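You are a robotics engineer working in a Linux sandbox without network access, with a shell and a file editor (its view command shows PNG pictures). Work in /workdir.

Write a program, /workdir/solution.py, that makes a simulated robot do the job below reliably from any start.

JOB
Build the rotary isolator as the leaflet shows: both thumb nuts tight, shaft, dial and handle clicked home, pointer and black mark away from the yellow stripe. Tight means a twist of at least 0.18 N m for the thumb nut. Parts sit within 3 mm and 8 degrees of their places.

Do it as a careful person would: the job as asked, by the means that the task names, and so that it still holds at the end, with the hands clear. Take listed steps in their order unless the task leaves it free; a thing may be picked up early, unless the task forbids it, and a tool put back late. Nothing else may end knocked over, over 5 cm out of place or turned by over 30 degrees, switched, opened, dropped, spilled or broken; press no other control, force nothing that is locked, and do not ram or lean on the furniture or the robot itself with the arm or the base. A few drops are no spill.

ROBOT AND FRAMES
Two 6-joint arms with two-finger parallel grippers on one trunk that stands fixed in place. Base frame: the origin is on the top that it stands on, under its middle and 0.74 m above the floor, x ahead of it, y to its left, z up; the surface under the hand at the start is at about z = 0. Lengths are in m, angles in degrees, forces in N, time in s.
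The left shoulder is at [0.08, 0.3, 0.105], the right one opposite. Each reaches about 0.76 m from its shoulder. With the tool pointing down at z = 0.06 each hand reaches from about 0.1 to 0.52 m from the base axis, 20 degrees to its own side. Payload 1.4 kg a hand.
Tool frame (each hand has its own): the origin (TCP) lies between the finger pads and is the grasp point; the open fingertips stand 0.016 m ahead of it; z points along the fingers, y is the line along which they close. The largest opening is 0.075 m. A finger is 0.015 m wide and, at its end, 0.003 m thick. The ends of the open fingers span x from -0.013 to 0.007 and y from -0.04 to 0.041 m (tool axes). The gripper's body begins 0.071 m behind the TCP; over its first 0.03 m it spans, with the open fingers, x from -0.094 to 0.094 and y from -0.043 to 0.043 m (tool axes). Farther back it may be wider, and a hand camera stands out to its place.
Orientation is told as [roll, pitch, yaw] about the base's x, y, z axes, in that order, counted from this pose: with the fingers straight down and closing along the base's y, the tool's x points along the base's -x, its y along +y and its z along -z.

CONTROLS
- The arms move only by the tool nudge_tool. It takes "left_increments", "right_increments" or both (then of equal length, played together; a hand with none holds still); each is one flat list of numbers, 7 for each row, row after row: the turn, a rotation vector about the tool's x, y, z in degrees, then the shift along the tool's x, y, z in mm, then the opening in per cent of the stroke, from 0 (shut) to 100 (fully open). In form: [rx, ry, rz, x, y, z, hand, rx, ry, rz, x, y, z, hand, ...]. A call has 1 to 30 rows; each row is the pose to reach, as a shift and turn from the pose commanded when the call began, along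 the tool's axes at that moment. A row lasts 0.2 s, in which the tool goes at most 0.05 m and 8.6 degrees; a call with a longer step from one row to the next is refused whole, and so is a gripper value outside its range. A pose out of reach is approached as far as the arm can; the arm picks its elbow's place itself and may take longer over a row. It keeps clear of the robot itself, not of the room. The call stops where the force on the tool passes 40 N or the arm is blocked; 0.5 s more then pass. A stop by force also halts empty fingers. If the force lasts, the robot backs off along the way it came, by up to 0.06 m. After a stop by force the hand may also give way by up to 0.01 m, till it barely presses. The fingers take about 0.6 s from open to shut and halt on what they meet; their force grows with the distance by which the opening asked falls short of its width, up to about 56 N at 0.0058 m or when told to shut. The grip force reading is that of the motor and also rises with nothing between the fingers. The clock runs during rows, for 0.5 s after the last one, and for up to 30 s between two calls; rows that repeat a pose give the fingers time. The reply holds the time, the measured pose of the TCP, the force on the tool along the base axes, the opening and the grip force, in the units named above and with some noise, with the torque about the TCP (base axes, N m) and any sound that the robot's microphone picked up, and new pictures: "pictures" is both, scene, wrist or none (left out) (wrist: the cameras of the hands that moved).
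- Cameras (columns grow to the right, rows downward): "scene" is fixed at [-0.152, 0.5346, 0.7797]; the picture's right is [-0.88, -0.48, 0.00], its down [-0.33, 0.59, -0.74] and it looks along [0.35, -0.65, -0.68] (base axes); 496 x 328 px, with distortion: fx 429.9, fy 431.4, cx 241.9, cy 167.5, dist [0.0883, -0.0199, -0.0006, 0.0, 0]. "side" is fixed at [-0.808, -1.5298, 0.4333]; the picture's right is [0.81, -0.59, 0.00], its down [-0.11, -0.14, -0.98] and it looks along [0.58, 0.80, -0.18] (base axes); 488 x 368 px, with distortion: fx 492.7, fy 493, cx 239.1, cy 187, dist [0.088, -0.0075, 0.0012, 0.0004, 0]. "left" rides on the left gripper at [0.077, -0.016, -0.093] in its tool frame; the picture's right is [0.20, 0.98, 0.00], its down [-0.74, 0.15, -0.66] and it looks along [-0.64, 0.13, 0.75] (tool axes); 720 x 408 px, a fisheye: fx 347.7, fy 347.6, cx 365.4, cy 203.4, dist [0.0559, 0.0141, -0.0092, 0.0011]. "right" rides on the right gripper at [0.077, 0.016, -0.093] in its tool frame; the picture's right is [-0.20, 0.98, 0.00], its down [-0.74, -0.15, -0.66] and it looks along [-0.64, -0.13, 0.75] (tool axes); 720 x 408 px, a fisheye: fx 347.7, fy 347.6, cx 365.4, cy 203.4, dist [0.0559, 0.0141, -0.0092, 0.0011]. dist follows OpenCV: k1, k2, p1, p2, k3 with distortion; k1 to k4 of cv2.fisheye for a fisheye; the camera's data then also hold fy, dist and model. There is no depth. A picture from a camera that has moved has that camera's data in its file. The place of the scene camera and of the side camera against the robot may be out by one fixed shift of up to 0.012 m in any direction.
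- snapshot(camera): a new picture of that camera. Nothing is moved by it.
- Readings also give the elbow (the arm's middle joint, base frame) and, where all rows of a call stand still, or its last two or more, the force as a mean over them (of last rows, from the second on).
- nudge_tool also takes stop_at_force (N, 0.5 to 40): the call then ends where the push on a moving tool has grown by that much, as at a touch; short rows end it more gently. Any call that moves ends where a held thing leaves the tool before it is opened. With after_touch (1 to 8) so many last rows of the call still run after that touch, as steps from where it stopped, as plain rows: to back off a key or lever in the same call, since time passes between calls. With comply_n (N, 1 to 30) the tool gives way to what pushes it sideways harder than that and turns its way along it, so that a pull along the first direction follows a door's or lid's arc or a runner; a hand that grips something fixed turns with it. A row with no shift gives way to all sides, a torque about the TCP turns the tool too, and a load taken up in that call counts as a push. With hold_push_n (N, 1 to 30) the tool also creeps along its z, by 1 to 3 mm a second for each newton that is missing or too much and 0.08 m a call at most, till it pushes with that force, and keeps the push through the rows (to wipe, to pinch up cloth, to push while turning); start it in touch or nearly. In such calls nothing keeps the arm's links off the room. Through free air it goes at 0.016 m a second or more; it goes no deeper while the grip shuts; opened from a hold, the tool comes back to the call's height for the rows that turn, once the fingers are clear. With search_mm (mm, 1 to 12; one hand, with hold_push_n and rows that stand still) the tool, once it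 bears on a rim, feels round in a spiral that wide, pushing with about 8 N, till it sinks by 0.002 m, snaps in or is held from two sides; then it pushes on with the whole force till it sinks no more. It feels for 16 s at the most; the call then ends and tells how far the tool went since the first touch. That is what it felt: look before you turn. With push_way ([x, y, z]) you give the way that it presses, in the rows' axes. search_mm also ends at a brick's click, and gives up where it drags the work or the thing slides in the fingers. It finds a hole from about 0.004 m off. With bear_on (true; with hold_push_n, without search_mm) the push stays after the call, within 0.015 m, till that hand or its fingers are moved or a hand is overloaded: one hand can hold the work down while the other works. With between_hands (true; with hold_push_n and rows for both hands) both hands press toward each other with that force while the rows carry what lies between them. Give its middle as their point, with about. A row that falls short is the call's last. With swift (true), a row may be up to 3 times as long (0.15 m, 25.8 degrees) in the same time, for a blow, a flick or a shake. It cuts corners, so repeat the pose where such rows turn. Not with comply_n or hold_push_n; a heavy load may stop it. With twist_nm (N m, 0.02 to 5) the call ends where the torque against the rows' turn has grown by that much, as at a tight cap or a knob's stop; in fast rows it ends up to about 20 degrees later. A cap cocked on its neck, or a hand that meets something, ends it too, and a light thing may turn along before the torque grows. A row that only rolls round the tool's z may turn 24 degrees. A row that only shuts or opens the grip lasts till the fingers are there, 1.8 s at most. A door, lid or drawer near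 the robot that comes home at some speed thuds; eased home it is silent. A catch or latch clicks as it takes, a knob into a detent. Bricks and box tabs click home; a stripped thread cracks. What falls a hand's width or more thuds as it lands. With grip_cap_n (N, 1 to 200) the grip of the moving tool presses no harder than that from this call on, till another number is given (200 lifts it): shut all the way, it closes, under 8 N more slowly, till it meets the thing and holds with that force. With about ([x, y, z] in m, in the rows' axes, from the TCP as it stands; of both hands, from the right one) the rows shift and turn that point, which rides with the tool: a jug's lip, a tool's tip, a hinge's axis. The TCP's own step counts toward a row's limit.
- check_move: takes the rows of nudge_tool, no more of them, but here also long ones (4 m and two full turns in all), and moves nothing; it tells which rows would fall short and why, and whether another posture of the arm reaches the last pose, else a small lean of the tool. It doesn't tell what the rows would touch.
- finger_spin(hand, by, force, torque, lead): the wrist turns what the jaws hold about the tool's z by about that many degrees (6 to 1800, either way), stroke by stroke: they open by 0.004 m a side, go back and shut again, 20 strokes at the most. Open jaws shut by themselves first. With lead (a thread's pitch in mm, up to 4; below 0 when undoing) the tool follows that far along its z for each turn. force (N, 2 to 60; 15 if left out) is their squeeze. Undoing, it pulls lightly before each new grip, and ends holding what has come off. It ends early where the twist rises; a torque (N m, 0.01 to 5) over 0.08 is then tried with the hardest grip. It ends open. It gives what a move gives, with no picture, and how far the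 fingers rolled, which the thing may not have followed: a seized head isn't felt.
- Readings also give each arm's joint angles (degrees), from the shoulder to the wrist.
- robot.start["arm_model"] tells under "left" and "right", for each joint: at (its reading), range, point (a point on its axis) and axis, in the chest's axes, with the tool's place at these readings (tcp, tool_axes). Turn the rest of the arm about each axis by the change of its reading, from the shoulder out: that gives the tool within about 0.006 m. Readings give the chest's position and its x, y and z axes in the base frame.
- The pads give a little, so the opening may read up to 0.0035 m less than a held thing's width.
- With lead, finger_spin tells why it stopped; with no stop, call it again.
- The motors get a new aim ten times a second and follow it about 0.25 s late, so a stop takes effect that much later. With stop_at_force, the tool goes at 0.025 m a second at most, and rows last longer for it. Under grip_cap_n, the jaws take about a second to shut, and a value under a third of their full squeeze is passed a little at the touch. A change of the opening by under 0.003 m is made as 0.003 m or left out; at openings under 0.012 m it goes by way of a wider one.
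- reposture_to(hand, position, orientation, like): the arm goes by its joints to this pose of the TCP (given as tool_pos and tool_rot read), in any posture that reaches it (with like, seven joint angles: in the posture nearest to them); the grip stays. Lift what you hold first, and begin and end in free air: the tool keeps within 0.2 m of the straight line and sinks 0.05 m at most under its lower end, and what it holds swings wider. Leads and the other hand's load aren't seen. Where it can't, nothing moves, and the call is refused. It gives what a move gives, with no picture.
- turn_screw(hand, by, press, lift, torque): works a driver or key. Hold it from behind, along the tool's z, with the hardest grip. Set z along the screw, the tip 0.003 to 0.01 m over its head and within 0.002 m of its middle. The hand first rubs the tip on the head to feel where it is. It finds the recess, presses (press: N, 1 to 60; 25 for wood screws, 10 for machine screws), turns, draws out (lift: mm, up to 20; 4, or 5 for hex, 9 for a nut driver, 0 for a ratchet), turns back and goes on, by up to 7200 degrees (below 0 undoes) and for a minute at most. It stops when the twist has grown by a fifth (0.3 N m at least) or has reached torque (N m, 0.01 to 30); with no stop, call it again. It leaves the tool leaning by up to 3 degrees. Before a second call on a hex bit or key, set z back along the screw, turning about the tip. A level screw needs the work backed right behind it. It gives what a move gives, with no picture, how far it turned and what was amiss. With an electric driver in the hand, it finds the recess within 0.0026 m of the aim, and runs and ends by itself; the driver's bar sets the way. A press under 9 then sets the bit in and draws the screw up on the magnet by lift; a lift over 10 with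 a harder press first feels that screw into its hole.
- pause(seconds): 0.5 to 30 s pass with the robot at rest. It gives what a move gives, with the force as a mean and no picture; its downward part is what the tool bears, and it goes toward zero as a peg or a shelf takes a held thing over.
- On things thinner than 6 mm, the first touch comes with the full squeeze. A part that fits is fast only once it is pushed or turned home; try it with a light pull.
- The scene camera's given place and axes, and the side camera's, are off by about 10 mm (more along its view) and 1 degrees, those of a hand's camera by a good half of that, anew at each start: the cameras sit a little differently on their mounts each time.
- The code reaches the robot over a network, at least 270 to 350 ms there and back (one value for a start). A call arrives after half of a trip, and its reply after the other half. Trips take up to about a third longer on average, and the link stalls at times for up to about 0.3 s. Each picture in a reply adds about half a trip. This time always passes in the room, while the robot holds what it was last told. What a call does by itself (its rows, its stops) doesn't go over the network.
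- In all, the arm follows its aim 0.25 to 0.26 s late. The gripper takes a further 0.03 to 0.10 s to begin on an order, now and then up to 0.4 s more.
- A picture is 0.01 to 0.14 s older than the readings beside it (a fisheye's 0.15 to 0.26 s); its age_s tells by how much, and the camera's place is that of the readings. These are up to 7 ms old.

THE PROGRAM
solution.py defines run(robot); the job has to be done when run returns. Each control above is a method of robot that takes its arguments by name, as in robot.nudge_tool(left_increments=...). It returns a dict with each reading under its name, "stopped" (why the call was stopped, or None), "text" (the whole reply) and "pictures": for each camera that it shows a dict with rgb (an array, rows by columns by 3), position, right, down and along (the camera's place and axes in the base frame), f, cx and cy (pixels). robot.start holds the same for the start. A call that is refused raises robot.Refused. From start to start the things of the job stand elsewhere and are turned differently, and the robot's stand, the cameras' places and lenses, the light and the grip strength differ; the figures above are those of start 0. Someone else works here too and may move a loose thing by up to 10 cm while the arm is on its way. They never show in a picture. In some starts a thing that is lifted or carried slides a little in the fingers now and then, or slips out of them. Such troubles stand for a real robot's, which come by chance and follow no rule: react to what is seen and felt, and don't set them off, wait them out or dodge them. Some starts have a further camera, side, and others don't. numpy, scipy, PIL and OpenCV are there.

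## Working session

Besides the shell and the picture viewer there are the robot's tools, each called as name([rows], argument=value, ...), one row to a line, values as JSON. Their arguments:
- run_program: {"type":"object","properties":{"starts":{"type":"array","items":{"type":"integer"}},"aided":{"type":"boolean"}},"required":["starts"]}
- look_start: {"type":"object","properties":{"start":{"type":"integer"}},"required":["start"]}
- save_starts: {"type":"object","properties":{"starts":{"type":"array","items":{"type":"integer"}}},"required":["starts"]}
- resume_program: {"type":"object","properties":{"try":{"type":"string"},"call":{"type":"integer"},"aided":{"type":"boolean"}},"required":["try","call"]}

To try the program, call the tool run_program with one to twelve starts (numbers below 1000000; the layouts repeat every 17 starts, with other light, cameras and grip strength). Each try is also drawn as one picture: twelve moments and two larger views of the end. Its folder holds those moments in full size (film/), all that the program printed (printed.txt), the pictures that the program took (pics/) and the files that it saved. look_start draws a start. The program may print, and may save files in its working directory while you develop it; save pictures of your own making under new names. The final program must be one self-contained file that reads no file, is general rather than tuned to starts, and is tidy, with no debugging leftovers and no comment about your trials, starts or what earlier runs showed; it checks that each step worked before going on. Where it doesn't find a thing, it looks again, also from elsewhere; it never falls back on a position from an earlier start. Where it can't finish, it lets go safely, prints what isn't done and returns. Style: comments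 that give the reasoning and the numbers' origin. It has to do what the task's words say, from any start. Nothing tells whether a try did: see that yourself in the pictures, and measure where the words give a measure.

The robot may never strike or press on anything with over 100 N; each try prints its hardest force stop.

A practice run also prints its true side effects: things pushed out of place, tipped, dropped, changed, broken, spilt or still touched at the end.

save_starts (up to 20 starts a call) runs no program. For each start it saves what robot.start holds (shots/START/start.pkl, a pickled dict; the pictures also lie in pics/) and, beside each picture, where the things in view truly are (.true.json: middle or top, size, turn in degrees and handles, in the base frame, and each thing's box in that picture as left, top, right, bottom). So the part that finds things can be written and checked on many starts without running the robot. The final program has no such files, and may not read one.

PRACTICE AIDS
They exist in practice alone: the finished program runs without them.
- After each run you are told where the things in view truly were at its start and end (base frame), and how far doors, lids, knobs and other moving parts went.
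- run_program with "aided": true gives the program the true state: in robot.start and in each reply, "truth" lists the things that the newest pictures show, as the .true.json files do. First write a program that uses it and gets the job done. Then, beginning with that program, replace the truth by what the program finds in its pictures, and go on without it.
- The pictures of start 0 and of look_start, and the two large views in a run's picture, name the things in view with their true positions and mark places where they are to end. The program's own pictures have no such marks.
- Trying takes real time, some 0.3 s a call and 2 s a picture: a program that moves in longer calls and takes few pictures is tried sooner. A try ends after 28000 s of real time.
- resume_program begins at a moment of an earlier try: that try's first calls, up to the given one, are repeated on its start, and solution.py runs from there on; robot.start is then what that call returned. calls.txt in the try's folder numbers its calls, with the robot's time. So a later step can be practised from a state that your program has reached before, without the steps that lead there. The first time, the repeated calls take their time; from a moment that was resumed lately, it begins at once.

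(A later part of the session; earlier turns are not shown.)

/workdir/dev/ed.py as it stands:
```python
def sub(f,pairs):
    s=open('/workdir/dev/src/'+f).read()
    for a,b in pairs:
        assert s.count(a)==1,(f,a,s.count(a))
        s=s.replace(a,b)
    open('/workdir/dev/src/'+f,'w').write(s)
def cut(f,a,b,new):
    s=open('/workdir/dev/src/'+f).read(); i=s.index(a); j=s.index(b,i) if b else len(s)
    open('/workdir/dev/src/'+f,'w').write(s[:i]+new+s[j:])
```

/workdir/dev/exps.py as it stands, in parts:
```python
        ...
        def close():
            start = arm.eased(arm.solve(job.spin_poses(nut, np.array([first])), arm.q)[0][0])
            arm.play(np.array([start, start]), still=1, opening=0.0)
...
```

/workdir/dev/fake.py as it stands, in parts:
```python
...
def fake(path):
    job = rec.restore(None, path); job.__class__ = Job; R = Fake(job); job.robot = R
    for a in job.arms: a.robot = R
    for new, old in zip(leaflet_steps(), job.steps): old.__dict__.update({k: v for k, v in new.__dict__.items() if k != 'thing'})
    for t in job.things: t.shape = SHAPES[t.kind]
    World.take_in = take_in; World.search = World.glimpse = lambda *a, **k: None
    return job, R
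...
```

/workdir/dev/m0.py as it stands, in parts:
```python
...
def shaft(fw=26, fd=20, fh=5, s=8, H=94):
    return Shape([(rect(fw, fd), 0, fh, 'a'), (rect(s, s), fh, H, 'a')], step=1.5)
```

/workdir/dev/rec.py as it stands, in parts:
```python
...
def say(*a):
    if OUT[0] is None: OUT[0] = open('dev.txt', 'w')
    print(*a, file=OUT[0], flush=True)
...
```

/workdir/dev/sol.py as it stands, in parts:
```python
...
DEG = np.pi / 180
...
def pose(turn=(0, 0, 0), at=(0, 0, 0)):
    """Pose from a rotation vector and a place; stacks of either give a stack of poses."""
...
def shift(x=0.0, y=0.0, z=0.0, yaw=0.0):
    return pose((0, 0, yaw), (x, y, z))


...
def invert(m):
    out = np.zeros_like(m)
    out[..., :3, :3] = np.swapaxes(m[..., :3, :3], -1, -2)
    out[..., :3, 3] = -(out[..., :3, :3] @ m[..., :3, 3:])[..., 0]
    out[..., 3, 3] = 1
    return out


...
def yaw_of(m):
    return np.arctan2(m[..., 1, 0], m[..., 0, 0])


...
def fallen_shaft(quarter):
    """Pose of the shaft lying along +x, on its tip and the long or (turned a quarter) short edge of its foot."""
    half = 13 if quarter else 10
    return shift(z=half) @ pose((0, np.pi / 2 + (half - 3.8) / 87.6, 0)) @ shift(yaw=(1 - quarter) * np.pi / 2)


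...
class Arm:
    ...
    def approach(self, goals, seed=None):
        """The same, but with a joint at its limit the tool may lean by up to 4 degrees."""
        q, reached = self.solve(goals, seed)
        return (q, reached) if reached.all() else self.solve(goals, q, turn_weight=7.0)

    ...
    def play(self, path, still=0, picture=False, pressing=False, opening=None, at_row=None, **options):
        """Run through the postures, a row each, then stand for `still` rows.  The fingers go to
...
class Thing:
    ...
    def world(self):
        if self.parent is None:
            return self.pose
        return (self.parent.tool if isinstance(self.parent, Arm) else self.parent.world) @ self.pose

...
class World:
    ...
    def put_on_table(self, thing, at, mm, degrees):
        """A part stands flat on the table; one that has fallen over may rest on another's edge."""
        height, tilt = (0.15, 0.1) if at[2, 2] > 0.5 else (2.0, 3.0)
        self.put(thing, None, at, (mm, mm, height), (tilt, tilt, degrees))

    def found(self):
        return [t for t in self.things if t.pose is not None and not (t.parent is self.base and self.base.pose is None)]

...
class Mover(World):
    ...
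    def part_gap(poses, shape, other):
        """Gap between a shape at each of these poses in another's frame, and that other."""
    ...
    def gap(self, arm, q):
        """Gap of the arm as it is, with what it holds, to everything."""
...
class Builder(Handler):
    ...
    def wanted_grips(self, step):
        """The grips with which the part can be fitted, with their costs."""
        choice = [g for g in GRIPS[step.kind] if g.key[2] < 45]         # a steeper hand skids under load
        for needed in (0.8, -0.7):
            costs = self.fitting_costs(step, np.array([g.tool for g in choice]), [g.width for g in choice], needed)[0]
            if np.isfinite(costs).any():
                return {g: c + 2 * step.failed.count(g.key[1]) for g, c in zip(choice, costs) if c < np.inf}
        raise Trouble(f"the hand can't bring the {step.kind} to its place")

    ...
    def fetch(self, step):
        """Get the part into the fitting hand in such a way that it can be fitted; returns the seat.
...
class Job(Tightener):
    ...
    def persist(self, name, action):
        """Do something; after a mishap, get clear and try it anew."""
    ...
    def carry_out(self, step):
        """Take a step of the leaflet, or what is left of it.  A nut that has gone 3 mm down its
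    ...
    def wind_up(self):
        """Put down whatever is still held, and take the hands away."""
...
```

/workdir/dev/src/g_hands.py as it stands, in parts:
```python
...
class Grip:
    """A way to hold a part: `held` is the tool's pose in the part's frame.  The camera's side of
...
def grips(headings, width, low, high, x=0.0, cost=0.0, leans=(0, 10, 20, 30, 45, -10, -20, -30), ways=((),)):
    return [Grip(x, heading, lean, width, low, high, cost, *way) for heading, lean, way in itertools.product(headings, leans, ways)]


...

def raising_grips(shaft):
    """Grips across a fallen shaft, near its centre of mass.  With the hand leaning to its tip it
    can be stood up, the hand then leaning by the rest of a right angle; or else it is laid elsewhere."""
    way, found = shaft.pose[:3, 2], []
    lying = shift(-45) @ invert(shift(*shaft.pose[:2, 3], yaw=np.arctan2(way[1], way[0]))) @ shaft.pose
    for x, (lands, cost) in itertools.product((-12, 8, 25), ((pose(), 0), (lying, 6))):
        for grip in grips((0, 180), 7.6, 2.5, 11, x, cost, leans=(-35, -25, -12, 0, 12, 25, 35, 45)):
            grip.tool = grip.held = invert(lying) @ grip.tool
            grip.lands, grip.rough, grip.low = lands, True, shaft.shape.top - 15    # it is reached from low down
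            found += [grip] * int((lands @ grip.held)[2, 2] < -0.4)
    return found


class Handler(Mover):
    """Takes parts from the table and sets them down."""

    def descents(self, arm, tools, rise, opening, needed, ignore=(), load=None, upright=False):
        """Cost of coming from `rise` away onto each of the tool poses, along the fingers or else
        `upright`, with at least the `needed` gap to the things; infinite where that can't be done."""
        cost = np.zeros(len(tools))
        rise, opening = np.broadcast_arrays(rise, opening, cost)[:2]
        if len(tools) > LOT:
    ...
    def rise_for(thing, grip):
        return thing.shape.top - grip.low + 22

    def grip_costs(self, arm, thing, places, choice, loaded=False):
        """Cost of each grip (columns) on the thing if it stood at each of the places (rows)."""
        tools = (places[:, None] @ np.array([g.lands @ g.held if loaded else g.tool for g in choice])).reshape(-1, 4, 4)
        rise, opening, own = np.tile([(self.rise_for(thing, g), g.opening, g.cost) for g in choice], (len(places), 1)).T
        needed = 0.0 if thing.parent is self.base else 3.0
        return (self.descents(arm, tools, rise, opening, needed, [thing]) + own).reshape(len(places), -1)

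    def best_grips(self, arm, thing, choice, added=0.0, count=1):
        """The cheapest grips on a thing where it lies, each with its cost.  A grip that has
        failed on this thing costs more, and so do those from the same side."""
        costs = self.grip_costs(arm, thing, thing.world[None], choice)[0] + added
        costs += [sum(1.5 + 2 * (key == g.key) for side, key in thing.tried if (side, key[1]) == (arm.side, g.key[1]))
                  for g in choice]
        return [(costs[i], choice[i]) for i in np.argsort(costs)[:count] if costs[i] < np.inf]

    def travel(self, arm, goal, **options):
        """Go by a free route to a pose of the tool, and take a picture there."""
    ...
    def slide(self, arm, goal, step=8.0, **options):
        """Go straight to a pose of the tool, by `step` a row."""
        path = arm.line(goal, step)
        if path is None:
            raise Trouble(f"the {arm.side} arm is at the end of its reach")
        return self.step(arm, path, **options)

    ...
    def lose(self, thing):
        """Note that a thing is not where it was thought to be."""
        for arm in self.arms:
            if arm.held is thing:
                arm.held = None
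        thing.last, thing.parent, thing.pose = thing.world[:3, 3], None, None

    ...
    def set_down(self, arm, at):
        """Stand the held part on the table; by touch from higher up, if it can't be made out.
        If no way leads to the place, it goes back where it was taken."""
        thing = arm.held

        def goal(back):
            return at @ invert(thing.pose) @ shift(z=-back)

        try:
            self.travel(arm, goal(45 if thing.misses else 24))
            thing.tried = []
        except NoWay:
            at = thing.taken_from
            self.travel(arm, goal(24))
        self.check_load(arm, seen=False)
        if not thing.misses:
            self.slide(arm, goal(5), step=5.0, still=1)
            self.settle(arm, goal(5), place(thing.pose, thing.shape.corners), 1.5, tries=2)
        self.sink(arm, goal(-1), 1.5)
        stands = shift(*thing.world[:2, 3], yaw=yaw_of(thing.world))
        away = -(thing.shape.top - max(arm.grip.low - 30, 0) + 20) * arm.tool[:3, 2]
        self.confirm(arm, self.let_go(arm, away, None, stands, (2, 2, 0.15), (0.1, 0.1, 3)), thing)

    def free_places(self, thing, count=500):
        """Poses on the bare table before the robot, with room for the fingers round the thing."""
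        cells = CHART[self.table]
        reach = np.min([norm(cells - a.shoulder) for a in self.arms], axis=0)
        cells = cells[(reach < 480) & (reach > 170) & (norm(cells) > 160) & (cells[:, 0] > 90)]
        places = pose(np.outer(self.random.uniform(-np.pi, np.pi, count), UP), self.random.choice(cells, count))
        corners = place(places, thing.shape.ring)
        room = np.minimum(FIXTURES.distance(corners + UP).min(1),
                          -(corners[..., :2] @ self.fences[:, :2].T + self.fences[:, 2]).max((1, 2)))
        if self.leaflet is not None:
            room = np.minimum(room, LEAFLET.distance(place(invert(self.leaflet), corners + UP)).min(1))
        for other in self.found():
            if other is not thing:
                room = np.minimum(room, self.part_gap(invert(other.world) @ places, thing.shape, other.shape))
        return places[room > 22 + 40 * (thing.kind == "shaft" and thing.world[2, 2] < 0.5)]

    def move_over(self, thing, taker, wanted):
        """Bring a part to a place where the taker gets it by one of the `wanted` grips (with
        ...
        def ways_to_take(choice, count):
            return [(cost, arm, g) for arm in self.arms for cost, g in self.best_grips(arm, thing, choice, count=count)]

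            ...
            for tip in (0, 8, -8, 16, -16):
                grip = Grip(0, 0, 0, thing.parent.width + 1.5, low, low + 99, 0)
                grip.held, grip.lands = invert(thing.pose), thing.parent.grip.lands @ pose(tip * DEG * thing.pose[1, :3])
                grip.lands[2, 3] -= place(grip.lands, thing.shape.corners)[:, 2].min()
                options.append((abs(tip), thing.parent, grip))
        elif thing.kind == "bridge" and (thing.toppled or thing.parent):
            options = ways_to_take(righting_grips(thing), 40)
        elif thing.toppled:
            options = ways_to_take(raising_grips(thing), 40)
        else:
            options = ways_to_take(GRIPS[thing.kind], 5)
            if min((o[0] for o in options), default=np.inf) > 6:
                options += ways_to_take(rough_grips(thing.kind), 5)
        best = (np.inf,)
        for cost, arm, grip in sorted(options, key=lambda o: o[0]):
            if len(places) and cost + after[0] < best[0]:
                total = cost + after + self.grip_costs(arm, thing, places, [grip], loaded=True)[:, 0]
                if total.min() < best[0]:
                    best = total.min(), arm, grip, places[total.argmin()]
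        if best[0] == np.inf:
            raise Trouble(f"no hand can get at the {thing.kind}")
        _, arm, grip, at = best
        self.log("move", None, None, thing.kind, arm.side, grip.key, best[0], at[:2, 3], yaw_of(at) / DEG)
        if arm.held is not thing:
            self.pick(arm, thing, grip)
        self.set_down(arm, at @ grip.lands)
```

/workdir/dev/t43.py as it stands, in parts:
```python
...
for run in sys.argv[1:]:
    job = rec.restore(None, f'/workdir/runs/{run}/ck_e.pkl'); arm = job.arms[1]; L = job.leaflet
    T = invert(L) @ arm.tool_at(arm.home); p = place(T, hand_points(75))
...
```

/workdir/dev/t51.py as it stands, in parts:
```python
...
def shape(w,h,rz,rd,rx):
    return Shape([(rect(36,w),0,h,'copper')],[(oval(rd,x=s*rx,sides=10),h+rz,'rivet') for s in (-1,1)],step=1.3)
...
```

```bash
cd /workdir/dev; cat > /tmp/e.py <<'EOF'
from ed import *
sub('src/g_hands.py', [
('''    def grip_costs(self, arm, thing, places, choice, loaded=False):''', '''    def grip_costs(self, arm, thing, places, choice):'''),
('''np.array([g.lands @ g.held if loaded else g.tool for g in choice])''', '''np.array([g.tool for g in choice])'''),
('''    def best_grips(self''', '''    def landing_costs(self, arm, thing, places, grip):
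        """Cost of setting the thing down from this grip at each of the places."""
        tools, load = places @ grip.lands @ grip.held, (thing.shape, invert(grip.held))
        return self.descents(arm, tools, self.rise_for(thing, grip), grip.opening, 3.0, [thing], load) + grip.cost

    def best_grips(self'''),
('''places[room > 22 + 40 * (thing.kind == "shaft" and thing.world[2, 2] < 0.5)]''', '''places[room >= min(22, room.max())]'''),
('''            if len(places) and cost + after[0] < best[0]:
                total = cost + after + self.grip_costs(arm, thing, places, [grip], loaded=True)[:, 0]''',
'''            if cost + after[0] < best[0]:
                total = cost + after + self.landing_costs(arm, thing, places, grip)'''),
])
EOF
cat ed.py | head -20; PYTHONPATH=. python /tmp/e.py; grep -n "loaded" src/*.py fake.py exps.py; cat fake.py; grep -n "def fallen_shaft" -A14 src/b_shapes.py; grep -n '"shaft"' -A6 src/b_shapes.py | head -30
```

```text
def sub(f,pairs):
    s=open('/workdir/dev/src/'+f).read()
    for a,b in pairs:
        assert s.count(a)==1,(f,a,s.count(a))
        s=s.replace(a,b)
    open('/workdir/dev/src/'+f,'w').write(s)
def cut(f,a,b,new):
    s=open('/workdir/dev/src/'+f).read(); i=s.index(a); j=s.index(b,i) if b else len(s)
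    open('/workdir/dev/src/'+f,'w').write(s[:i]+new+s[j:])
src/g_hands.py:154:    def grip_costs(self, arm, thing, places, choice, loaded=False):
src/g_hands.py:156:        tools = (places[:, None] @ np.array([g.lands @ g.held if loaded else g.tool for g in choice])).reshape(-1, 4, 4)
src/g_hands.py:368:                total = cost + after + self.grip_costs(arm, thing, places, [grip], loaded=True)[:, 0]
"""a kinematic stand-in for the robot with perfect sight, to test the planning from a checkpoint"""
import sys, time, pickle, traceback, rec, sol
from sol import *
class Fake:
    class Refused(Exception): pass
    def __init__(s, job): s.job = job; s.cmd = {}; s.calls = 0; s.pics = 0; s.rows = 0; s.log = []; s.base_calls = 0
    def check_move(s, **k): return {'text': 'every row is in reach'}
    def reply(s, a, T, q, width):
        p = a.side + '_'; j = np.zeros(7); j[JOINTS] = q / DEG
        return {p + 'tool_pos': T[:3, 3] / 1000, p + 'tool_rot': Rotation.from_matrix(T[:3, :3] @ FINGERS_DOWN).as_euler('xyz', degrees=True), p + 'joint angles': j,
                p + 'width': width / 1000, p + 'contact_force': [0, 0, 0], p + 'grip_force': 0, p + 'moment': [0, 0, 0], 'stopped': None, 'text': 'heard: snap', 'pictures': {a.side: None}}
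    def nudge_tool(s, **k):
        a = s.job.arms['left_increments' in k]; r = np.array(k[a.side + '_increments']).reshape(-1, 7); s.calls += 1; s.rows += len(r); s.pics += 'pictures' in k
        assert len(r) <= 30
        d = np.diff(np.vstack([np.zeros(7), r]), axis=0)
        assert k.get("swift") and norm(d[:, :3]).max() < 25 or norm(d[:, 3:6]).max() <= 50 and np.where(norm(d[:, :2]) + norm(d[:, 3:5]) < 1e-2, norm(d[:, :3]) / 24, norm(d[:, :3]) / 8.6).max() <= 1, d
        C = s.cmd.get(a.side, a.read); q = a.q
        for x in r: T = C @ pose(x[:3] * DEG, x[3:6]); q, m = a.descend_on(T, q, 6)
        s.cmd[a.side] = T; w = r[-1, 6] * 0.75
        if w == 0:
            if a.held: w = a.width
            else:
                tool = a.tool_at(q); t = min(s.job.found()[1:], key=lambda t: t.shape.distance(place(invert(t.world) @ tool, np.array([[0, 0, 14.]])))[0])
                w = min(GRIPS[t.kind] + rough_grips(t.kind), key=lambda g: norm(untwist(invert(t.world @ g.tool) @ tool) * [1, 1, 1, 50, 50, 50])).width - 1.5
        out = s.reply(a, T, q, w)
        if 'twist_nm' in k and min(t.pose[2, 3] for t in s.job.things if t.kind == 'nut' and t.parent is s.job.base and norm(t.middle - a.tool[:3, 3]) < 30) < PLATE_TOP + 0.01: out['stopped'] = 'torque'
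        return out
def take_in(self, arm, data): self.fits = {t: None for t in self.found()}
def fake(path):
    job = rec.restore(None, path); job.__class__ = Job; R = Fake(job); job.robot = R
    for a in job.arms: a.robot = R
    for new, old in zip(leaflet_steps(), job.steps): old.__dict__.update({k: v for k, v in new.__dict__.items() if k != 'thing'})
    for t in job.things: t.shape = SHAPES[t.kind]
    World.take_in = take_in; World.search = World.glimpse = lambda *a, **k: None
    return job, R
if __name__ == '__main__':
  for path in sys.argv[1:]:
    job, R = fake('/workdir/runs/' + path); rec.OUT[0] = open('/tmp/fake_' + path.split('/')[0] + '.txt', 'w'); t0 = time.time(); out = []
    for step in job.steps[job.done:]:
        c = R.calls
        try: job.persist(step.kind, lambda: job.carry_out(step)); out.append(f'{step.kind[:5]}:{R.calls - c}')
        except Trouble as e: out.append(f'{step.kind} TROUBLE {e}'); break
    job.wind_up(); import resource
    print(resource.getrusage(0).ru_maxrss >> 10, 'MB', path, ' '.join(out), f'| {R.calls} calls {R.pics} pics {R.rows} rows {time.time() - t0:.0f} s')
147:def fallen_shaft(quarter):
148-    """Pose of the shaft lying along +x, on its tip and the long or (turned a quarter) short edge of its foot."""
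149-    half = 13 if quarter else 10
150-    return shift(z=half) @ pose((0, np.pi / 2 + (half - 3.8) / 87.6, 0)) @ shift(yaw=(1 - quarter) * np.pi / 2)
151-
152-
153-def frame_walls(width, depth, wall, y, foot, top, colour):
154-    return ([(rect(width, wall, 0, y + s * (depth - wall) / 2), foot, top, colour) for s in (-1, 1)]
155-            + [(rect(wall, depth - 2 * wall, s * (width - wall) / 2, y), foot, top, colour) for s in (-1, 1)])
156-
157-
158-def deck_shape(colour):
159-    blocks = [(rect(19, 56, s * 37.5), DECK_FLOOR, DECK_HEIGHT, colour) for s in (-1, 1)]
160-    holes = [oval(7.1, x=-STUD_X), oval(7.1, x=STUD_X), oval(12)]
161-    return Shape([(rect(94, 56), 0, DECK_FLOOR, colour)] + blocks
179:    "shaft": Shape([(rect(26, 20), 0, 6, "white"), (rect(7.6, 7.6), 6, 93.6, "steel")], step=2),
180-    "brown deck": deck_shape("brown"),
181-    "black deck": deck_shape("black"),
182-    "grey deck": deck_shape("grey"),
183-    "cam": Shape([(oval(19, 26, sides=28), 0, 11, "white")],
184-                 [(rect(8.4, 8.4), 11, None)] + [(rect(4, 5, 0, s * 9.4), 11, "red") for s in (-1, 1)],
185-                 step=1.3, holes_below=[(rect(8.4, 8.4), 0)]),Traceback (most recent call last):
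  File "/tmp/e.py", line 2, in <module>
    sub('src/g_hands.py', [
    ~~~^^^^^^^^^^^^^^^^^^^^
    ('''    def grip_costs(self, arm, thing, places, choice, loaded=False):''', '''    def grip_costs(self, arm, thing, places, choice):'''),
    ^^^^^^^^^^^^^^^^^^^^^^^^^^^^^^^^^^^^^^^^^^^^^^^^^^^^^^^^^^^^^^^^^^^^^^^^^^^^^^^^^^^^^^^^^^^^^^^^^^^^^^^^^^^^^^^^^^^^^^^^^^^^^^^^^^^^^^^^^
    ...<11 lines>...
                    total = cost + after + self.landing_costs(arm, thing, places, grip)'''),
                    ^^^^^^^^^^^^^^^^^^^^^^^^^^^^^^^^^^^^^^^^^^^^^^^^^^^^^^^^^^^^^^^^^^^^^^^^
    ])
    ^^
  File "/workdir/dev/ed.py", line 2, in sub
    s=open('/workdir/dev/src/'+f).read()
      ~~~~^^^^^^^^^^^^^^^^^^^^^^^
FileNotFoundError: [Errno 2] No such file or directory: '/workdir/dev/src/src/g_hands.py'
```

```bash
cd /workdir/dev; sed -i "s#'src/g_hands.py'#'g_hands.py'#" /tmp/e.py; PYTHONPATH=. python /tmp/e.py; bash build.sh
sed -i 's/w = min(GRIPS\[t.kind\] + rough_grips(t.kind), key=/w = 6.1 if t.kind == "shaft" else min(GRIPS[t.kind] + rough_grips(t.kind), key=/' fake.py
cat > t66.py <<'EOF'
"""lying shaft, offline planning"""
import sys, time, rec, fake
from sol import *
for path in sys.argv[1:]:
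  for seed in range(3):
    job, R = fake.fake('/workdir/runs/' + path + '/ck_e.pkl'); rec.OUT[0] = open(f'/tmp/lie_{path}_{seed}.txt', 'w'); t0 = time.time()
    rng = np.random.default_rng(seed); shaft = job.things[1]
    for _ in range(100):
        at = rng.choice(job.free_places(shaft)) @ shift(-45) @ fallen_shaft(rng.integers(2))
        if min(job.part_gap((invert(o.world) @ at)[None], shaft.shape, o.shape)[0] for o in job.found() if o is not shaft) > 2: break
    job.put_on_table(shaft, at, 1, 1)
    try: job.persist('shaft', lambda: job.carry_out(job.steps[0])); r = 'ok'
    except Trouble as e: r = str(e)
    rec.OUT[0].close()
    print(path, seed, at[:2, 3].round(), r, R.calls, f'{time.time() - t0:.0f}s', [l[:60].strip()[12:] for l in open(f'/tmp/lie_{path}_{seed}.txt') if l.startswith('move')], flush=True)
EOF
export OMP_NUM_THREADS=1; ls /workdir/runs | grep ^043 | head -8 | timeout 550 xargs -P2 -n1 python t66.py 2>&1 | cut -c1-260 | uniq | tail -50
```

```text
043_start72 0 [ 145. -446.] ok 35 9s ['right (-12, 180, 0, 0, 0, 0) 13.82 [ 136. -460.]']
043_start73 0 [216. 319.] ok 34 10s ['left (-12, 180, 0, 0, 0, 0) 14.39 [232.  38.] -1']
043_start72 1 [ 296. -374.] ok 34 7s ['right (25, 0, 35, 0, 0, 0) 4.88 [ 286. -406.] 37']
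043_start72 2 [453. 309.] ok 35 8s ['left (-12, 180, 0, 0, 0, 0) 15.0 [277. -31.] -16']
043_start74 0 [ 301. -491.] ok 32 7s ['right (8, 180, 0, 0, 0, 0) 13.57 [ 259. -508.] -']
043_start74 1 [ 214. -680.] ok 34 6s ['right (25, 0, 35, 0, 0, 0) 5.07 [ 109. -556.] -2']
043_start74 2 [ 322. -682.] ok 34 6s ['right (25, 0, 35, 0, 0, 0) 5.13 [ 106. -610.] -6']
shaft: no hand can get at the shaft
043_start73 1 [  92. -611.] 16 tries at the shaft failed 0 54s []
043_start73 2 [433. 167.] ok 34 9s ['left (-12, 180, 0, 0, 0, 0) 14.27 [265.  23.] -1']
043_start76 0 [ 467. -534.] ok 34 6s ['right (25, 0, 35, 0, 0, 0) 5.33 [ 316. -484.] -1']
043_start76 1 [ 144. -663.] ok 35 4s ['right (25, 0, 35, 0, 0, 0) 5.53 [ 316. -484.] -1']
043_start76 2 [ 172. -646.] ok 35 5s ['right (25, 0, 35, 0, 0, 0) 5.25 [ 304. -511.] 10']
043_start77 0 [432. 279.] ok 34 7s ['left (-12, 180, 0, 0, 0, 0) 14.85 [250.  50.] -7']
shaft: no hand can get at the shaft
043_start75 0 [454. 374.] 16 tries at the shaft failed 0 59s []
043_start77 1 [439. 119.] ok 34 7s ['left (-12, 180, 12, 0, 0, 0) 15.38 [268.  -7.] -']
043_start77 2 [337. 127.] ok 34 6s ['right (25, 0, 35, 0, 0, 0) 5.87 [406.  47.] 76.0']
043_start75 1 [ 345. -341.] ok 33 9s ['right (25, 0, 0, 0, 0, 0) 13.68 [ 343. -340.] 15']
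043_start75 2 [ 506. -489.] ok 34 8s ['right (25, 0, 0, 0, 0, 0) 15.95 [ 343. -340.] 15']
043_start78 0 [330. 291.] ok 35 9s ['left (-12, 180, 0, 0, 0, 0) 14.6 [226.  65.] -42']
043_start78 1 [ 253. -658.] ok 34 6s ['right (25, 0, 35, 0, 0, 0) 4.93 [ 244. -499.] 3.']
043_start79 0 [ 424. -514.] ok 34 8s ['right (25, 0, 0, 0, 0, 0) 14.25 [ 361. -463.] 13']
043_start78 2 [ 415. -652.] ok 33 6s ['right (25, 0, 35, 0, 0, 0) 5.13 [ 259. -502.] 88']
043_start79 1 [417. 174.] ok 35 5s ['left (8, 0, 35, 0, 0, 0) 6.54 [334.  65.] 32.85']
043_start79 2 [ 367. -375.] ok 33 5s ['right (-12, 180, 0, 0, 0, 0) 15.02 [ 334. -403.]']
```

```bash
cd /workdir/dev; cat > /tmp/e.py <<'EOF'
from ed import *
cut('g_hands.py', 'def raising_grips(shaft):', 'class Handler(Mover):', '''# A fallen shaft is stood up from a grip that leans to its tip; the hand then ends leaning by
# the rest of a right angle.  This is the best such grip, on a shaft that lies along +x.
RAISING_GRIP = {Grip(25, 0, 35, 7.6, 2.5, 11, 0): 0.0}


def grips_on_fallen(shaft, raising):
    """Grips across a fallen shaft, near its centre of mass, to raise it or to lay it elsewhere."""
    way = shaft.pose[:3, 2]
    lying = shift(-45) @ invert(shift(*shaft.pose[:2, 3], yaw=np.arctan2(way[1], way[0]))) @ shaft.pose
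    headings, leans = ((0,), (25, 35, 45)) if raising else ((0, 180), (-35, -25, -12, 0, 12, 25, 35, 45))
    found = [g for x in (-12, 8, 25) for g in grips(headings, 7.6, 2.5, 11, x, leans=leans)]
    for grip in found:
        grip.tool = grip.held = invert(lying) @ grip.tool
        grip.lands, grip.rough, grip.opening = pose() if raising else lying, True, 20.0
        grip.low = shaft.shape.top - 15         # so that the hand comes from low down
    return found


''')
sub('g_hands.py', [
('ways_to_take(raising_grips(thing), 40)', 'ways_to_take(grips_on_fallen(thing, wanted is not RAISING_GRIP), 40)'),
('''        if best[0] == np.inf:
            raise''', '''        if best[0] == np.inf and thing.kind == "shaft" and thing.parent is None and thing.toppled and wanted is not RAISING_GRIP:
            return self.move_over(thing, taker, RAISING_GRIP)
        if best[0] == np.inf:
            raise'''),
('''        stands = shift(*thing.world[:2, 3], yaw=yaw_of(thing.world))
''', '''        lies = thing.kind == "shaft" and at[2, 2] < 0.5
        stands = shift(*(thing.world - at)[:2, 3]) @ at if lies else shift(*thing.world[:2, 3], yaw=yaw_of(thing.world))
'''),
])
EOF
PYTHONPATH=. python /tmp/e.py; bash build.sh
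export OMP_NUM_THREADS=1; ls /workdir/runs | grep ^043 | head -12 | timeout 560 xargs -P2 -n1 python t66.py 2>&1 | sed 's/, 0, 0, 0)/)/g; s/043_start//' | cut -c1-200 | uniq | tail -50
```

```text
72 0 [ 145. -446.] ok 48 12s ['right (8, 180, 0) 3.12 [ 142. -550.] 35', 'right (25, 0, 35) 5.02 [ 121. -514.] -1']
73 0 [216. 319.] ok 46 12s ['left (-12, 180, 0) 3.02 [187. 110.] -62', 'right (25, 0, 35) 4.98 [157.  95.] 135.']
72 1 [ 296. -374.] ok 34 6s ['right (25, 0, 35) 4.88 [ 286. -406.] 37']
72 2 [453. 309.] ok 48 9s ['left (-12, 180, 0) 3.15 [406. 116.] -99', 'right (25, 0, 35) 5.75 [379. -16.] -170']
74 0 [ 301. -491.] ok 46 11s ['right (8, 180, 0) 2.97 [ 265. -544.] 42', 'right (25, 0, 35) 4.95 [ 268. -559.] -1']
74 1 [ 214. -680.] ok 34 6s ['right (25, 0, 35) 5.07 [ 109. -556.] -2']
74 2 [ 322. -682.] ok 33 6s ['right (25, 0, 25) 4.76 [ 316. -439.] 12']
shaft: no hand can get at the shaft
73 1 [  92. -611.] 16 tries at the shaft failed 0 56s []
73 2 [433. 167.] ok 47 10s ['left (-12, 180, 0) 2.8 [466. 125.] -120', 'right (25, 0, 35) 5.27 [376. -49.] 52.6']
76 0 [ 467. -534.] ok 34 6s ['right (25, 0, 35) 5.31 [ 316. -484.] -1']
76 1 [ 144. -663.] ok 35 6s ['right (25, 0, 35) 5.52 [ 316. -484.] -1']
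76 2 [ 172. -646.] ok 35 6s ['right (25, 0, 35) 5.25 [ 304. -511.] 10']
77 0 [432. 279.] ok 46 11s ['left (-12, 180, 0) 3.14 [259.  98.] -99', 'right (25, 0, 35) 6.43 [364.  92.] -13.']
shaft: no hand can get at the shaft
75 0 [454. 374.] 16 tries at the shaft failed 0 62s []
77 1 [439. 119.] ok 46 12s ['left (-12, 180, 12) 3.83 [259.  98.] -9', 'right (25, 0, 35) 6.43 [364.  92.] -13.']
75 1 [ 345. -341.] ok 46 13s ['right (-12, 0, 0) 2.62 [ 367. -259.] -1', 'right (25, 0, 35) 5.26 [ 262. -442.] -1']
77 2 [337. 127.] ok 34 6s ['right (25, 0, 25) 5.55 [406.  47.] 76.0']
75 2 [ 506. -489.] ok 48 9s ['right (25, 0, 0) 4.59 [ 406. -505.] 105', 'right (25, 0, 25) 4.71 [ 217. -505.] 80']
78 0 [330. 291.] ok 48 8s ['left (25, 180, 0) 2.78 [262. 146.] -95.', 'right (25, 0, 35) 5.63 [ 361. -145.] 89']
78 1 [ 253. -658.] ok 34 5s ['right (25, 0, 35) 4.93 [ 244. -499.] 3.']
78 2 [ 415. -652.] ok 35 6s ['right (25, 0, 25) 4.87 [ 259. -502.] 88']
79 0 [ 424. -514.] ok 46 12s ['right (25, 0, 0) 3.1 [ 409. -493.] -156', 'right (25, 0, 35) 5.22 [ 340. -406.] -7']
79 1 [417. 174.] ok 35 6s ['left (8, 0, 35) 6.54 [334.  65.] 32.85']
80 0 [ 253. -321.] ok 47 13s ['right (25, 180, 0) 3.04 [ 292. -487.] 7', 'right (25, 0, 35) 4.81 [ 280. -454.] 20']
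79 2 [ 367. -375.] ok 46 12s ['right (-12, 180, 0) 4.18 [ 337. -409.]', 'right (25, 0, 35) 5.24 [ 223. -499.] 84']
80 1 [288. 182.] ok 37 8s ['left (8, 0, 35) 7.78 [199. 122.] -113.0']
81 0 [558. 290.] ok 38 7s ['left (25, 0, 35) 6.06 [283. -64.] 13.48']
80 2 [316. -26.] ok 35 11s ['left (25, 0, 25) 7.15 [316.   2.] 103.3']
81 1 [430. 264.] ok 47 11s ['left (-12, 180, 0) 3.31 [187.  41.] -59', 'right (25, 0, 35) 5.97 [ 427. -325.] 62']
81 2 [ 464. -540.] ok 35 5s ['right (25, 0, 25) 4.42 [ 358. -451.] -4']
86 0 [273. 340.] ok 49 15s ['left (25, 180, 0) 3.59 [277. 152.] -98.', 'right (25, 0, 35) 6.53 [ 289. -349.] 62']
shaft: no hand can get at the shaft
83 0 [ 131. -483.] 16 tries at the shaft failed 0 36s []
86 1 [337. 292.] ok 48 13s ['left (-12, 180, 25) 5.56 [295. 161.] -9', 'right (25, 0, 35) 6.85 [ 289. -349.] 62']
83 1 [417. 168.] ok 37 8s ['left (25, 0, 35) 6.21 [376.  59.] -97.8']
shaft: the left arm is at the end of its reach
86 2 [359. 200.] ok 36 7s ['left (25, 0, 35) 10.24 [331. 104.] 133.']
83 2 [269. 302.] ok 48 10s ['left (-12, 0, 0) 3.12 [259. 158.] -142.', 'left (25, 0, 25) 5.2 [220. 137.] -3.72']
```

```bash
cd /workdir/dev; cat >> exps.py <<'EOF'
def lay(job, R):
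    """drop the shaft on purpose, then recover"""
    step, arm = job.steps[0], job.fitter
    job.persist('get', lambda: job.fetch(step)); thing = arm.held
    rng = np.random.default_rng(int(arm.q[0] * 1e6) % 1000)
    for _ in range(60):
        places = job.free_places(thing)
        at = rng.choice(places)
        if min(job.part_gap((invert(o.world) @ at @ shift(x=s))[None], thing.shape, o.shape)[0] for o in job.found() if o is not thing for s in (-60, 0, 60)) < 20: continue
        goal = at @ shift(z=30) @ pose((0, 28 * DEG, 0)) @ invert(thing.pose)
        q, ok = arm.approach(goal)
        if ok and job.gap(arm, q[None])[0] > 10: break
    job.travel(arm, goal)
    arm.play(arm.q[None], still=5, opening=40.0); job.lose(thing); rec.say('DROPPED', at[:2, 3])
    job.slide(arm, shift(z=60) @ arm.tool)
    job.persist('shaft', lambda: job.carry_out(step)); job.done += 1
    job.wind_up()
EOF
echo '{"exp":"lay"}' > cfg.json
```

```text
(no output)
```

run_program(starts=[100,101,102,103,104,105])

```text
start 100: the program ran to its end; ended at 362 s after 151 calls; force stops 0; side effects: none; picture: runs/047_start100/film.png
truly, at the start (base frame, m): contact deck middle [0.46, 0.237, 0.008], turned -14.0 degrees; contact bridge middle [0.199, -0.142, 0.005], turned 37.0 degrees; switch cam middle [0.421, -0.126, 0.006], turned 31.0 degrees; contact deck middle [0.377, 0.386, 0.008], turned 159.0 degrees; contact bridge middle [0.301, -0.388, 0.005], turned 131.0 degrees; switch cam middle [0.251, 0.085, 0.006], turned 123.0 degrees; contact deck middle [0.152, -0.056, 0.008], turned -85.0 degrees; contact bridge middle [0.127, -0.358, 0.005], turned 66.0 degrees; switch cam middle [0.111, -0.175, 0.006], turned -113.0 degrees; end plate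 middle [0.145, 0.161, 0.007], turned 90.0 degrees; square shaft middle [0.374, -0.016, 0.047], turned -86.0 degrees; thumb nut middle [0.246, -0.228, 0.007], turned 165.0 degrees; thumb nut middle [0.265, -0.171, 0.007], turned -143.0 degrees; dial plate middle [0.358, -0.255, 0.012], turned 10.0 degrees; switch handle middle [0.211, -0.379, 0.015], turned 40.0 degrees; leaflet middle [0.562, -0.101, 0.133], turned -91.0 degrees
truly, at the end (base frame, m): contact deck middle [0.46, 0.237, 0.008], turned -14.0 degrees; contact bridge middle [0.199, -0.142, 0.005], turned 37.0 degrees; switch cam middle [0.421, -0.126, 0.006], turned 31.0 degrees; contact deck middle [0.377, 0.386, 0.008], turned 159.0 degrees; contact bridge middle [0.301, -0.388, 0.005], turned 131.0 degrees; switch cam middle [0.251, 0.085, 0.006], turned 123.0 degrees; contact deck middle [0.152, -0.056, 0.008], turned -85.0 degrees; contact bridge middle [0.127, -0.358, 0.005], turned 66.0 degrees; switch cam middle [0.111, -0.175, 0.006], turned -113.0 degrees; end plate middle [0.145, 0.161, 0.007], turned 90.0 degrees; square shaft middle [0.295, -0.05, 0.057], turned 90.0 degrees; thumb nut middle [0.246, -0.228, 0.007], turned 165.0 degrees; thumb nut middle [0.265, -0.171, 0.007], turned -143.0 degrees; dial plate middle [0.358, -0.255, 0.012], turned 10.0 degrees; switch handle middle [0.211, -0.379, 0.015], turned 40.0 degrees; leaflet middle [0.562, -0.101, 0.133], turned -91.0 degrees
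get: the shaft can't be made out in the fingers
shaft: the shaft can't be made out in the fingers
shaft: the shaft can't be made out in the fingers
shaft: the shaft can't be made out in the fingers
shaft: the shaft can't be made out in the fingers
shaft: the shaft does not click home
shaft: the shaft does not click home
done 1 cpu 53 wall 588 MB 283

start 101: the program ran to its end; ended at 207 s after 78 calls; force stops 0; side effects: none; picture: runs/047_start101/film.png
truly, at the start (base frame, m): contact deck middle [0.327, 0.076, 0.008], turned -97.0 degrees; contact bridge middle [0.184, -0.115, 0.005], turned 41.0 degrees; switch cam middle [0.37, -0.062, 0.006], turned 20.0 degrees; contact deck middle [0.086, 0.124, 0.008], turned -6.0 degrees; contact bridge middle [0.439, -0.443, 0.005], turned 145.0 degrees; switch cam middle [0.171, -0.267, 0.006], turned -17.0 degrees; contact deck middle [0.218, 0.173, 0.008], turned -13.0 degrees; contact bridge middle [0.25, -0.395, 0.005], turned -23.0 degrees; switch cam middle [0.4, -0.199, 0.006], turned 90.0 degrees; end plate middle [0.165, -0.028, 0.007], turned 74.0 degrees; square shaft middle [0.26, -0.039, 0.047], turned -103.0 degrees; thumb nut middle [0.331, -0.533, 0.007], turned -80.0 degrees; thumb nut middle [0.32, -0.411, 0.007], turned 151.0 degrees; dial plate middle [0.389, -0.278, 0.012], turned 78.0 degrees; switch handle middle [0.152, -0.195, 0.015], turned -95.0 degrees; leaflet middle [0.58, -0.213, 0.133], turned -89.0 degrees
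truly, at the end (base frame, m): contact deck middle [0.327, 0.076, 0.008], turned -97.0 degrees; contact bridge middle [0.184, -0.115, 0.005], turned 41.0 degrees; switch cam middle [0.37, -0.062, 0.006], turned 20.0 degrees; contact deck middle [0.086, 0.124, 0.008], turned -6.0 degrees; contact bridge middle [0.439, -0.443, 0.005], turned 145.0 degrees; switch cam middle [0.171, -0.267, 0.006], turned -17.0 degrees; contact deck middle [0.218, 0.173, 0.008], turned -13.0 degrees; contact bridge middle [0.25, -0.395, 0.005], turned -23.0 degrees; switch cam middle [0.4, -0.199, 0.006], turned 90.0 degrees; end plate middle [0.165, -0.028, 0.007], turned 74.0 degrees; square shaft middle [0.295, -0.15, 0.057], turned -91.0 degrees; thumb nut middle [0.331, -0.533, 0.007], turned -80.0 degrees; thumb nut middle [0.32, -0.411, 0.007], turned 151.0 degrees; dial plate middle [0.389, -0.278, 0.012], turned 78.0 degrees; switch handle middle [0.152, -0.195, 0.015], turned -95.0 degrees; leaflet middle [0.58, -0.213, 0.133], turned -89.0 degrees
done 1 cpu 36 wall 325 MB 300

start 102: the program ran to its end; ended at 315 s after 105 calls; force stops 0; side effects: none; picture: runs/047_start102/film.png
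truly, at the start (base frame, m): contact deck middle [0.058, -0.145, 0.008], turned -56.0 degrees; contact bridge middle [0.332, -0.11, 0.005], turned -144.0 degrees; switch cam middle [0.177, -0.389, 0.006], turned 169.0 degrees; contact deck middle [0.284, 0.037, 0.008], turned -104.0 degrees; contact bridge middle [0.356, -0.478, 0.005], turned 43.0 degrees; switch cam middle [0.239, -0.56, 0.006], turned -120.0 degrees; contact deck middle [0.216, 0.161, 0.008], turned -133.0 degrees; contact bridge middle [0.418, -0.435, 0.005], turned -26.0 degrees; switch cam middle [0.132, -0.459, 0.006], turned -84.0 degrees; end plate middle [0.144, 0.011, 0.007], turned 80.0 degrees; square shaft middle [0.213, -0.038, 0.047], turned -88.0 degrees; thumb nut middle [0.341, -0.171, 0.007], turned 25.0 degrees; thumb nut middle [0.346, -0.223, 0.007], turned 20.0 degrees; dial plate middle [0.255, -0.352, 0.012], turned 87.0 degrees; switch handle middle [0.273, -0.506, 0.015], turned 162.0 degrees; isolator base middle [0.245, -0.2, 0.042], turned -90.0 degrees
truly, at the end (base frame, m): contact deck middle [0.058, -0.145, 0.008], turned -56.0 degrees; contact bridge middle [0.332, -0.11, 0.005], turned -144.0 degrees; switch cam middle [0.177, -0.389, 0.006], turned 169.0 degrees; contact deck middle [0.284, 0.037, 0.008], turned -104.0 degrees; contact bridge middle [0.356, -0.478, 0.005], turned 43.0 degrees; switch cam middle [0.239, -0.56, 0.006], turned -120.0 degrees; contact deck middle [0.216, 0.161, 0.008], turned -133.0 degrees; contact bridge middle [0.418, -0.435, 0.005], turned -26.0 degrees; switch cam middle [0.132, -0.459, 0.006], turned -84.0 degrees; end plate middle [0.144, 0.011, 0.007], turned 80.0 degrees; square shaft middle [0.245, -0.2, 0.057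], turned 90.0 degrees; thumb nut middle [0.341, -0.171, 0.007], turned 25.0 degrees; thumb nut middle [0.346, -0.223, 0.007], turned 20.0 degrees; dial plate middle [0.255, -0.352, 0.012], turned 87.0 degrees; switch handle middle [0.273, -0.506, 0.015], turned 162.0 degrees; isolator base middle [0.245, -0.2, 0.042], turned -90.0 degrees
get: the shaft can't be made out in the fingers
shaft: the shaft can't be made out in the fingers
done 1 cpu 51 wall 495 MB 313

start 103: the program ran to its end; ended at 607 s after 180 calls; force stops 0; side effects: none; picture: runs/047_start103/film.png
truly, at the start (base frame, m): contact deck middle [0.194, 0.112, 0.008], turned -102.0 degrees; contact bridge middle [0.158, -0.168, 0.005], turned -44.0 degrees; switch cam middle [0.169, -0.092, 0.006], turned -11.0 degrees; contact deck middle [-0.006, -0.199, 0.008], turned 61.0 degrees; contact bridge middle [0.349, -0.411, 0.005], turned -92.0 degrees; switch cam middle [0.358, -0.302, 0.006], turned -78.0 degrees; contact deck middle [0.075, 0.069, 0.008], turned -65.0 degrees; contact bridge middle [0.246, -0.303, 0.005], turned -87.0 degrees; switch cam middle [0.479, -0.467, 0.006], turned -140.0 degrees; end plate middle [0.23, -0.034, 0.007], turned -15.0 degrees; square shaft middle [0.185, -0.245, 0.047], turned -10.0 degrees; thumb nut middle [0.534, -0.313, 0.007], turned 93.0 degrees; thumb nut middle [0.584, -0.367, 0.007], turned -135.0 degrees; dial plate middle [0.439, -0.259, 0.012], turned -12.0 degrees; switch handle middle [0.445, -0.593, 0.015], turned -141.0 degrees; isolator base middle [0.315, -0.18, 0.042], turned -45.0 degrees
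truly, at the end (base frame, m): contact deck middle [0.194, 0.112, 0.008], turned -102.0 degrees; contact bridge middle [0.158, -0.168, 0.005], turned -44.0 degrees; switch cam middle [0.169, -0.092, 0.006], turned -11.0 degrees; contact deck middle [-0.006, -0.199, 0.008], turned 61.0 degrees; contact bridge middle [0.349, -0.411, 0.005], turned -92.0 degrees; switch cam middle [0.358, -0.302, 0.006], turned -78.0 degrees; contact deck middle [0.075, 0.069, 0.008], turned -65.0 degrees; contact bridge middle [0.246, -0.303, 0.005], turned -87.0 degrees; switch cam middle [0.479, -0.467, 0.006], turned -140.0 degrees; end plate middle [0.23, -0.034, 0.007], turned -15.0 degrees; square shaft middle [0.235, -0.507, 0.009], turned 88.0 degrees; thumb nut middle [0.534, -0.313, 0.007], turned 93.0 degrees; thumb nut middle [0.584, -0.367, 0.007], turned -135.0 degrees; dial plate middle [0.439, -0.259, 0.012], turned -12.0 degrees; switch handle middle [0.445, -0.593, 0.015], turned -141.0 degrees; isolator base middle [0.315, -0.18, 0.042], turned -45.0 degrees
get: the right arm was stopped: stopped in row 12 (right hand): the held thing left the tool; the commanded pose is now the measured one
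shaft: the shaft is no longer where it was seen
shaft: the shaft is no longer where it was seen
shaft: the shaft is no longer where it was seen
shaft: the shaft is no longer where it was seen
shaft: the shaft is no longer where it was seen
shaft: the shaft is no longer where it was seen
shaft: the shaft is no longer where it was seen
shaft: the shaft is no longer where it was seen
shaft: the shaft is no longer where it was seen
shaft: the shaft is no longer where it was seen
shaft: the shaft is no longer where it was seen
shaft: the shaft is no longer where it was seen
shaft: the shaft is no longer where it was seen
shaft: the shaft is no longer where it was seen
shaft: the shaft is no longer where it was seen
shaft: the shaft is no longer where it was seen
STOP 16 tries at the shaft failed
done 0 cpu 192 wall 870 MB 302

start 104: the program ran to its end; ended at 277 s after 108 calls; force stops 0; side effects: none; picture: runs/047_start104/film.png
truly, at the start (base frame, m): contact deck middle [0.221, 0.074, 0.008], turned 133.0 degrees; contact bridge middle [0.216, -0.414, 0.005], turned 161.0 degrees; switch cam middle [0.405, -0.19, 0.006], turned -103.0 degrees; contact deck middle [0.358, -0.005, 0.008], turned -144.0 degrees; contact bridge middle [0.296, -0.477, 0.005], turned -156.0 degrees; switch cam middle [0.106, -0.2, 0.006], turned -140.0 degrees; contact deck middle [0.185, 0.213, 0.008], turned 38.0 degrees; contact bridge middle [0.253, -0.573, 0.005], turned -95.0 degrees; switch cam middle [0.145, -0.35, 0.006], turned -179.0 degrees; end plate middle [0.148, -0.105, 0.007], turned -103.0 degrees; square shaft middle [0.222, -0.043, 0.047], turned -123.0 degrees; thumb nut middle [0.164, -0.564, 0.007], turned 39.0 degrees; thumb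 nut middle [0.412, -0.257, 0.007], turned 59.0 degrees; dial plate middle [0.291, -0.317, 0.012], turned -157.0 degrees; switch handle middle [0.405, -0.447, 0.015], turned 124.0 degrees; isolator base middle [0.295, -0.15, 0.042], turned -90.0 degrees
truly, at the end (base frame, m): contact deck middle [0.221, 0.074, 0.008], turned 133.0 degrees; contact bridge middle [0.216, -0.414, 0.005], turned 161.0 degrees; switch cam middle [0.405, -0.19, 0.006], turned -103.0 degrees; contact deck middle [0.358, -0.005, 0.008], turned -144.0 degrees; contact bridge middle [0.296, -0.477, 0.005], turned -156.0 degrees; switch cam middle [0.106, -0.2, 0.006], turned -140.0 degrees; contact deck middle [0.185, 0.213, 0.008], turned 38.0 degrees; contact bridge middle [0.253, -0.573, 0.005], turned -95.0 degrees; switch cam middle [0.145, -0.35, 0.006], turned -179.0 degrees; end plate middle [0.148, -0.105, 0.007], turned -103.0 degrees; square shaft middle [0.295, -0.15, 0.057], turned 90.0 degrees; thumb nut middle [0.164, -0.564, 0.007], turned 39.0 degrees; thumb nut middle [0.412, -0.257, 0.007], turned 59.0 degrees; dial plate middle [0.291, -0.317, 0.012], turned -157.0 degrees; switch handle middle [0.405, -0.447, 0.015], turned 124.0 degrees; isolator base middle [0.295, -0.15, 0.042], turned -90.0 degrees
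done 1 cpu 43 wall 405 MB 289

start 105: the program ran to its end; ended at 240 s after 92 calls; force stops 0; side effects: none; picture: runs/047_start105/film.png
truly, at the start (base frame, m): contact deck middle [0.252, 0.109, 0.008], turned 168.0 degrees; contact bridge middle [0.267, -0.383, 0.005], turned 16.0 degrees; switch cam middle [0.388, -0.121, 0.006], turned -89.0 degrees; contact deck middle [0.447, 0.103, 0.008], turned 4.0 degrees; contact bridge middle [0.138, -0.369, 0.005], turned -13.0 degrees; switch cam middle [0.241, -0.496, 0.006], turned 90.0 degrees; contact deck middle [0.359, -0.037, 0.008], turned -74.0 degrees; contact bridge middle [0.361, -0.554, 0.005], turned -39.0 degrees; switch cam middle [0.313, -0.554, 0.006], turned -150.0 degrees; end plate middle [0.075, -0.128, 0.007], turned -77.0 degrees; square shaft middle [0.184, -0.198, 0.047], turned -66.0 degrees; thumb nut middle [0.382, -0.278, 0.007], turned -2.0 degrees; thumb nut middle [0.347, -0.636, 0.007], turned 129.0 degrees; dial plate middle [0.185, -0.569, 0.012], turned 7.0 degrees; switch handle middle [0.314, -0.494, 0.015], turned 8.0 degrees; isolator base middle [0.295, -0.2, 0.042], turned -90.0 degrees
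truly, at the end (base frame, m): contact deck middle [0.252, 0.109, 0.008], turned 168.0 degrees; contact bridge middle [0.267, -0.383, 0.005], turned 16.0 degrees; switch cam middle [0.388, -0.121, 0.006], turned -89.0 degrees; contact deck middle [0.447, 0.103, 0.008], turned 4.0 degrees; contact bridge middle [0.138, -0.369, 0.005], turned -13.0 degrees; switch cam middle [0.241, -0.496, 0.006], turned 90.0 degrees; contact deck middle [0.359, -0.037, 0.008], turned -74.0 degrees; contact bridge middle [0.361, -0.554, 0.005], turned -39.0 degrees; switch cam middle [0.313, -0.554, 0.006], turned -150.0 degrees; end plate middle [0.075, -0.128, 0.007], turned -77.0 degrees; square shaft middle [0.295, -0.2, 0.057], turned 90.0 degrees; thumb nut middle [0.382, -0.278, 0.007], turned -2.0 degrees; thumb nut middle [0.347, -0.636, 0.007], turned 129.0 degrees; dial plate middle [0.185, -0.569, 0.012], turned 7.0 degrees; switch handle middle [0.314, -0.494, 0.015], turned 8.0 degrees; isolator base middle [0.295, -0.2, 0.042], turned -90.0 degrees
done 1 cpu 40 wall 369 MB 309
```

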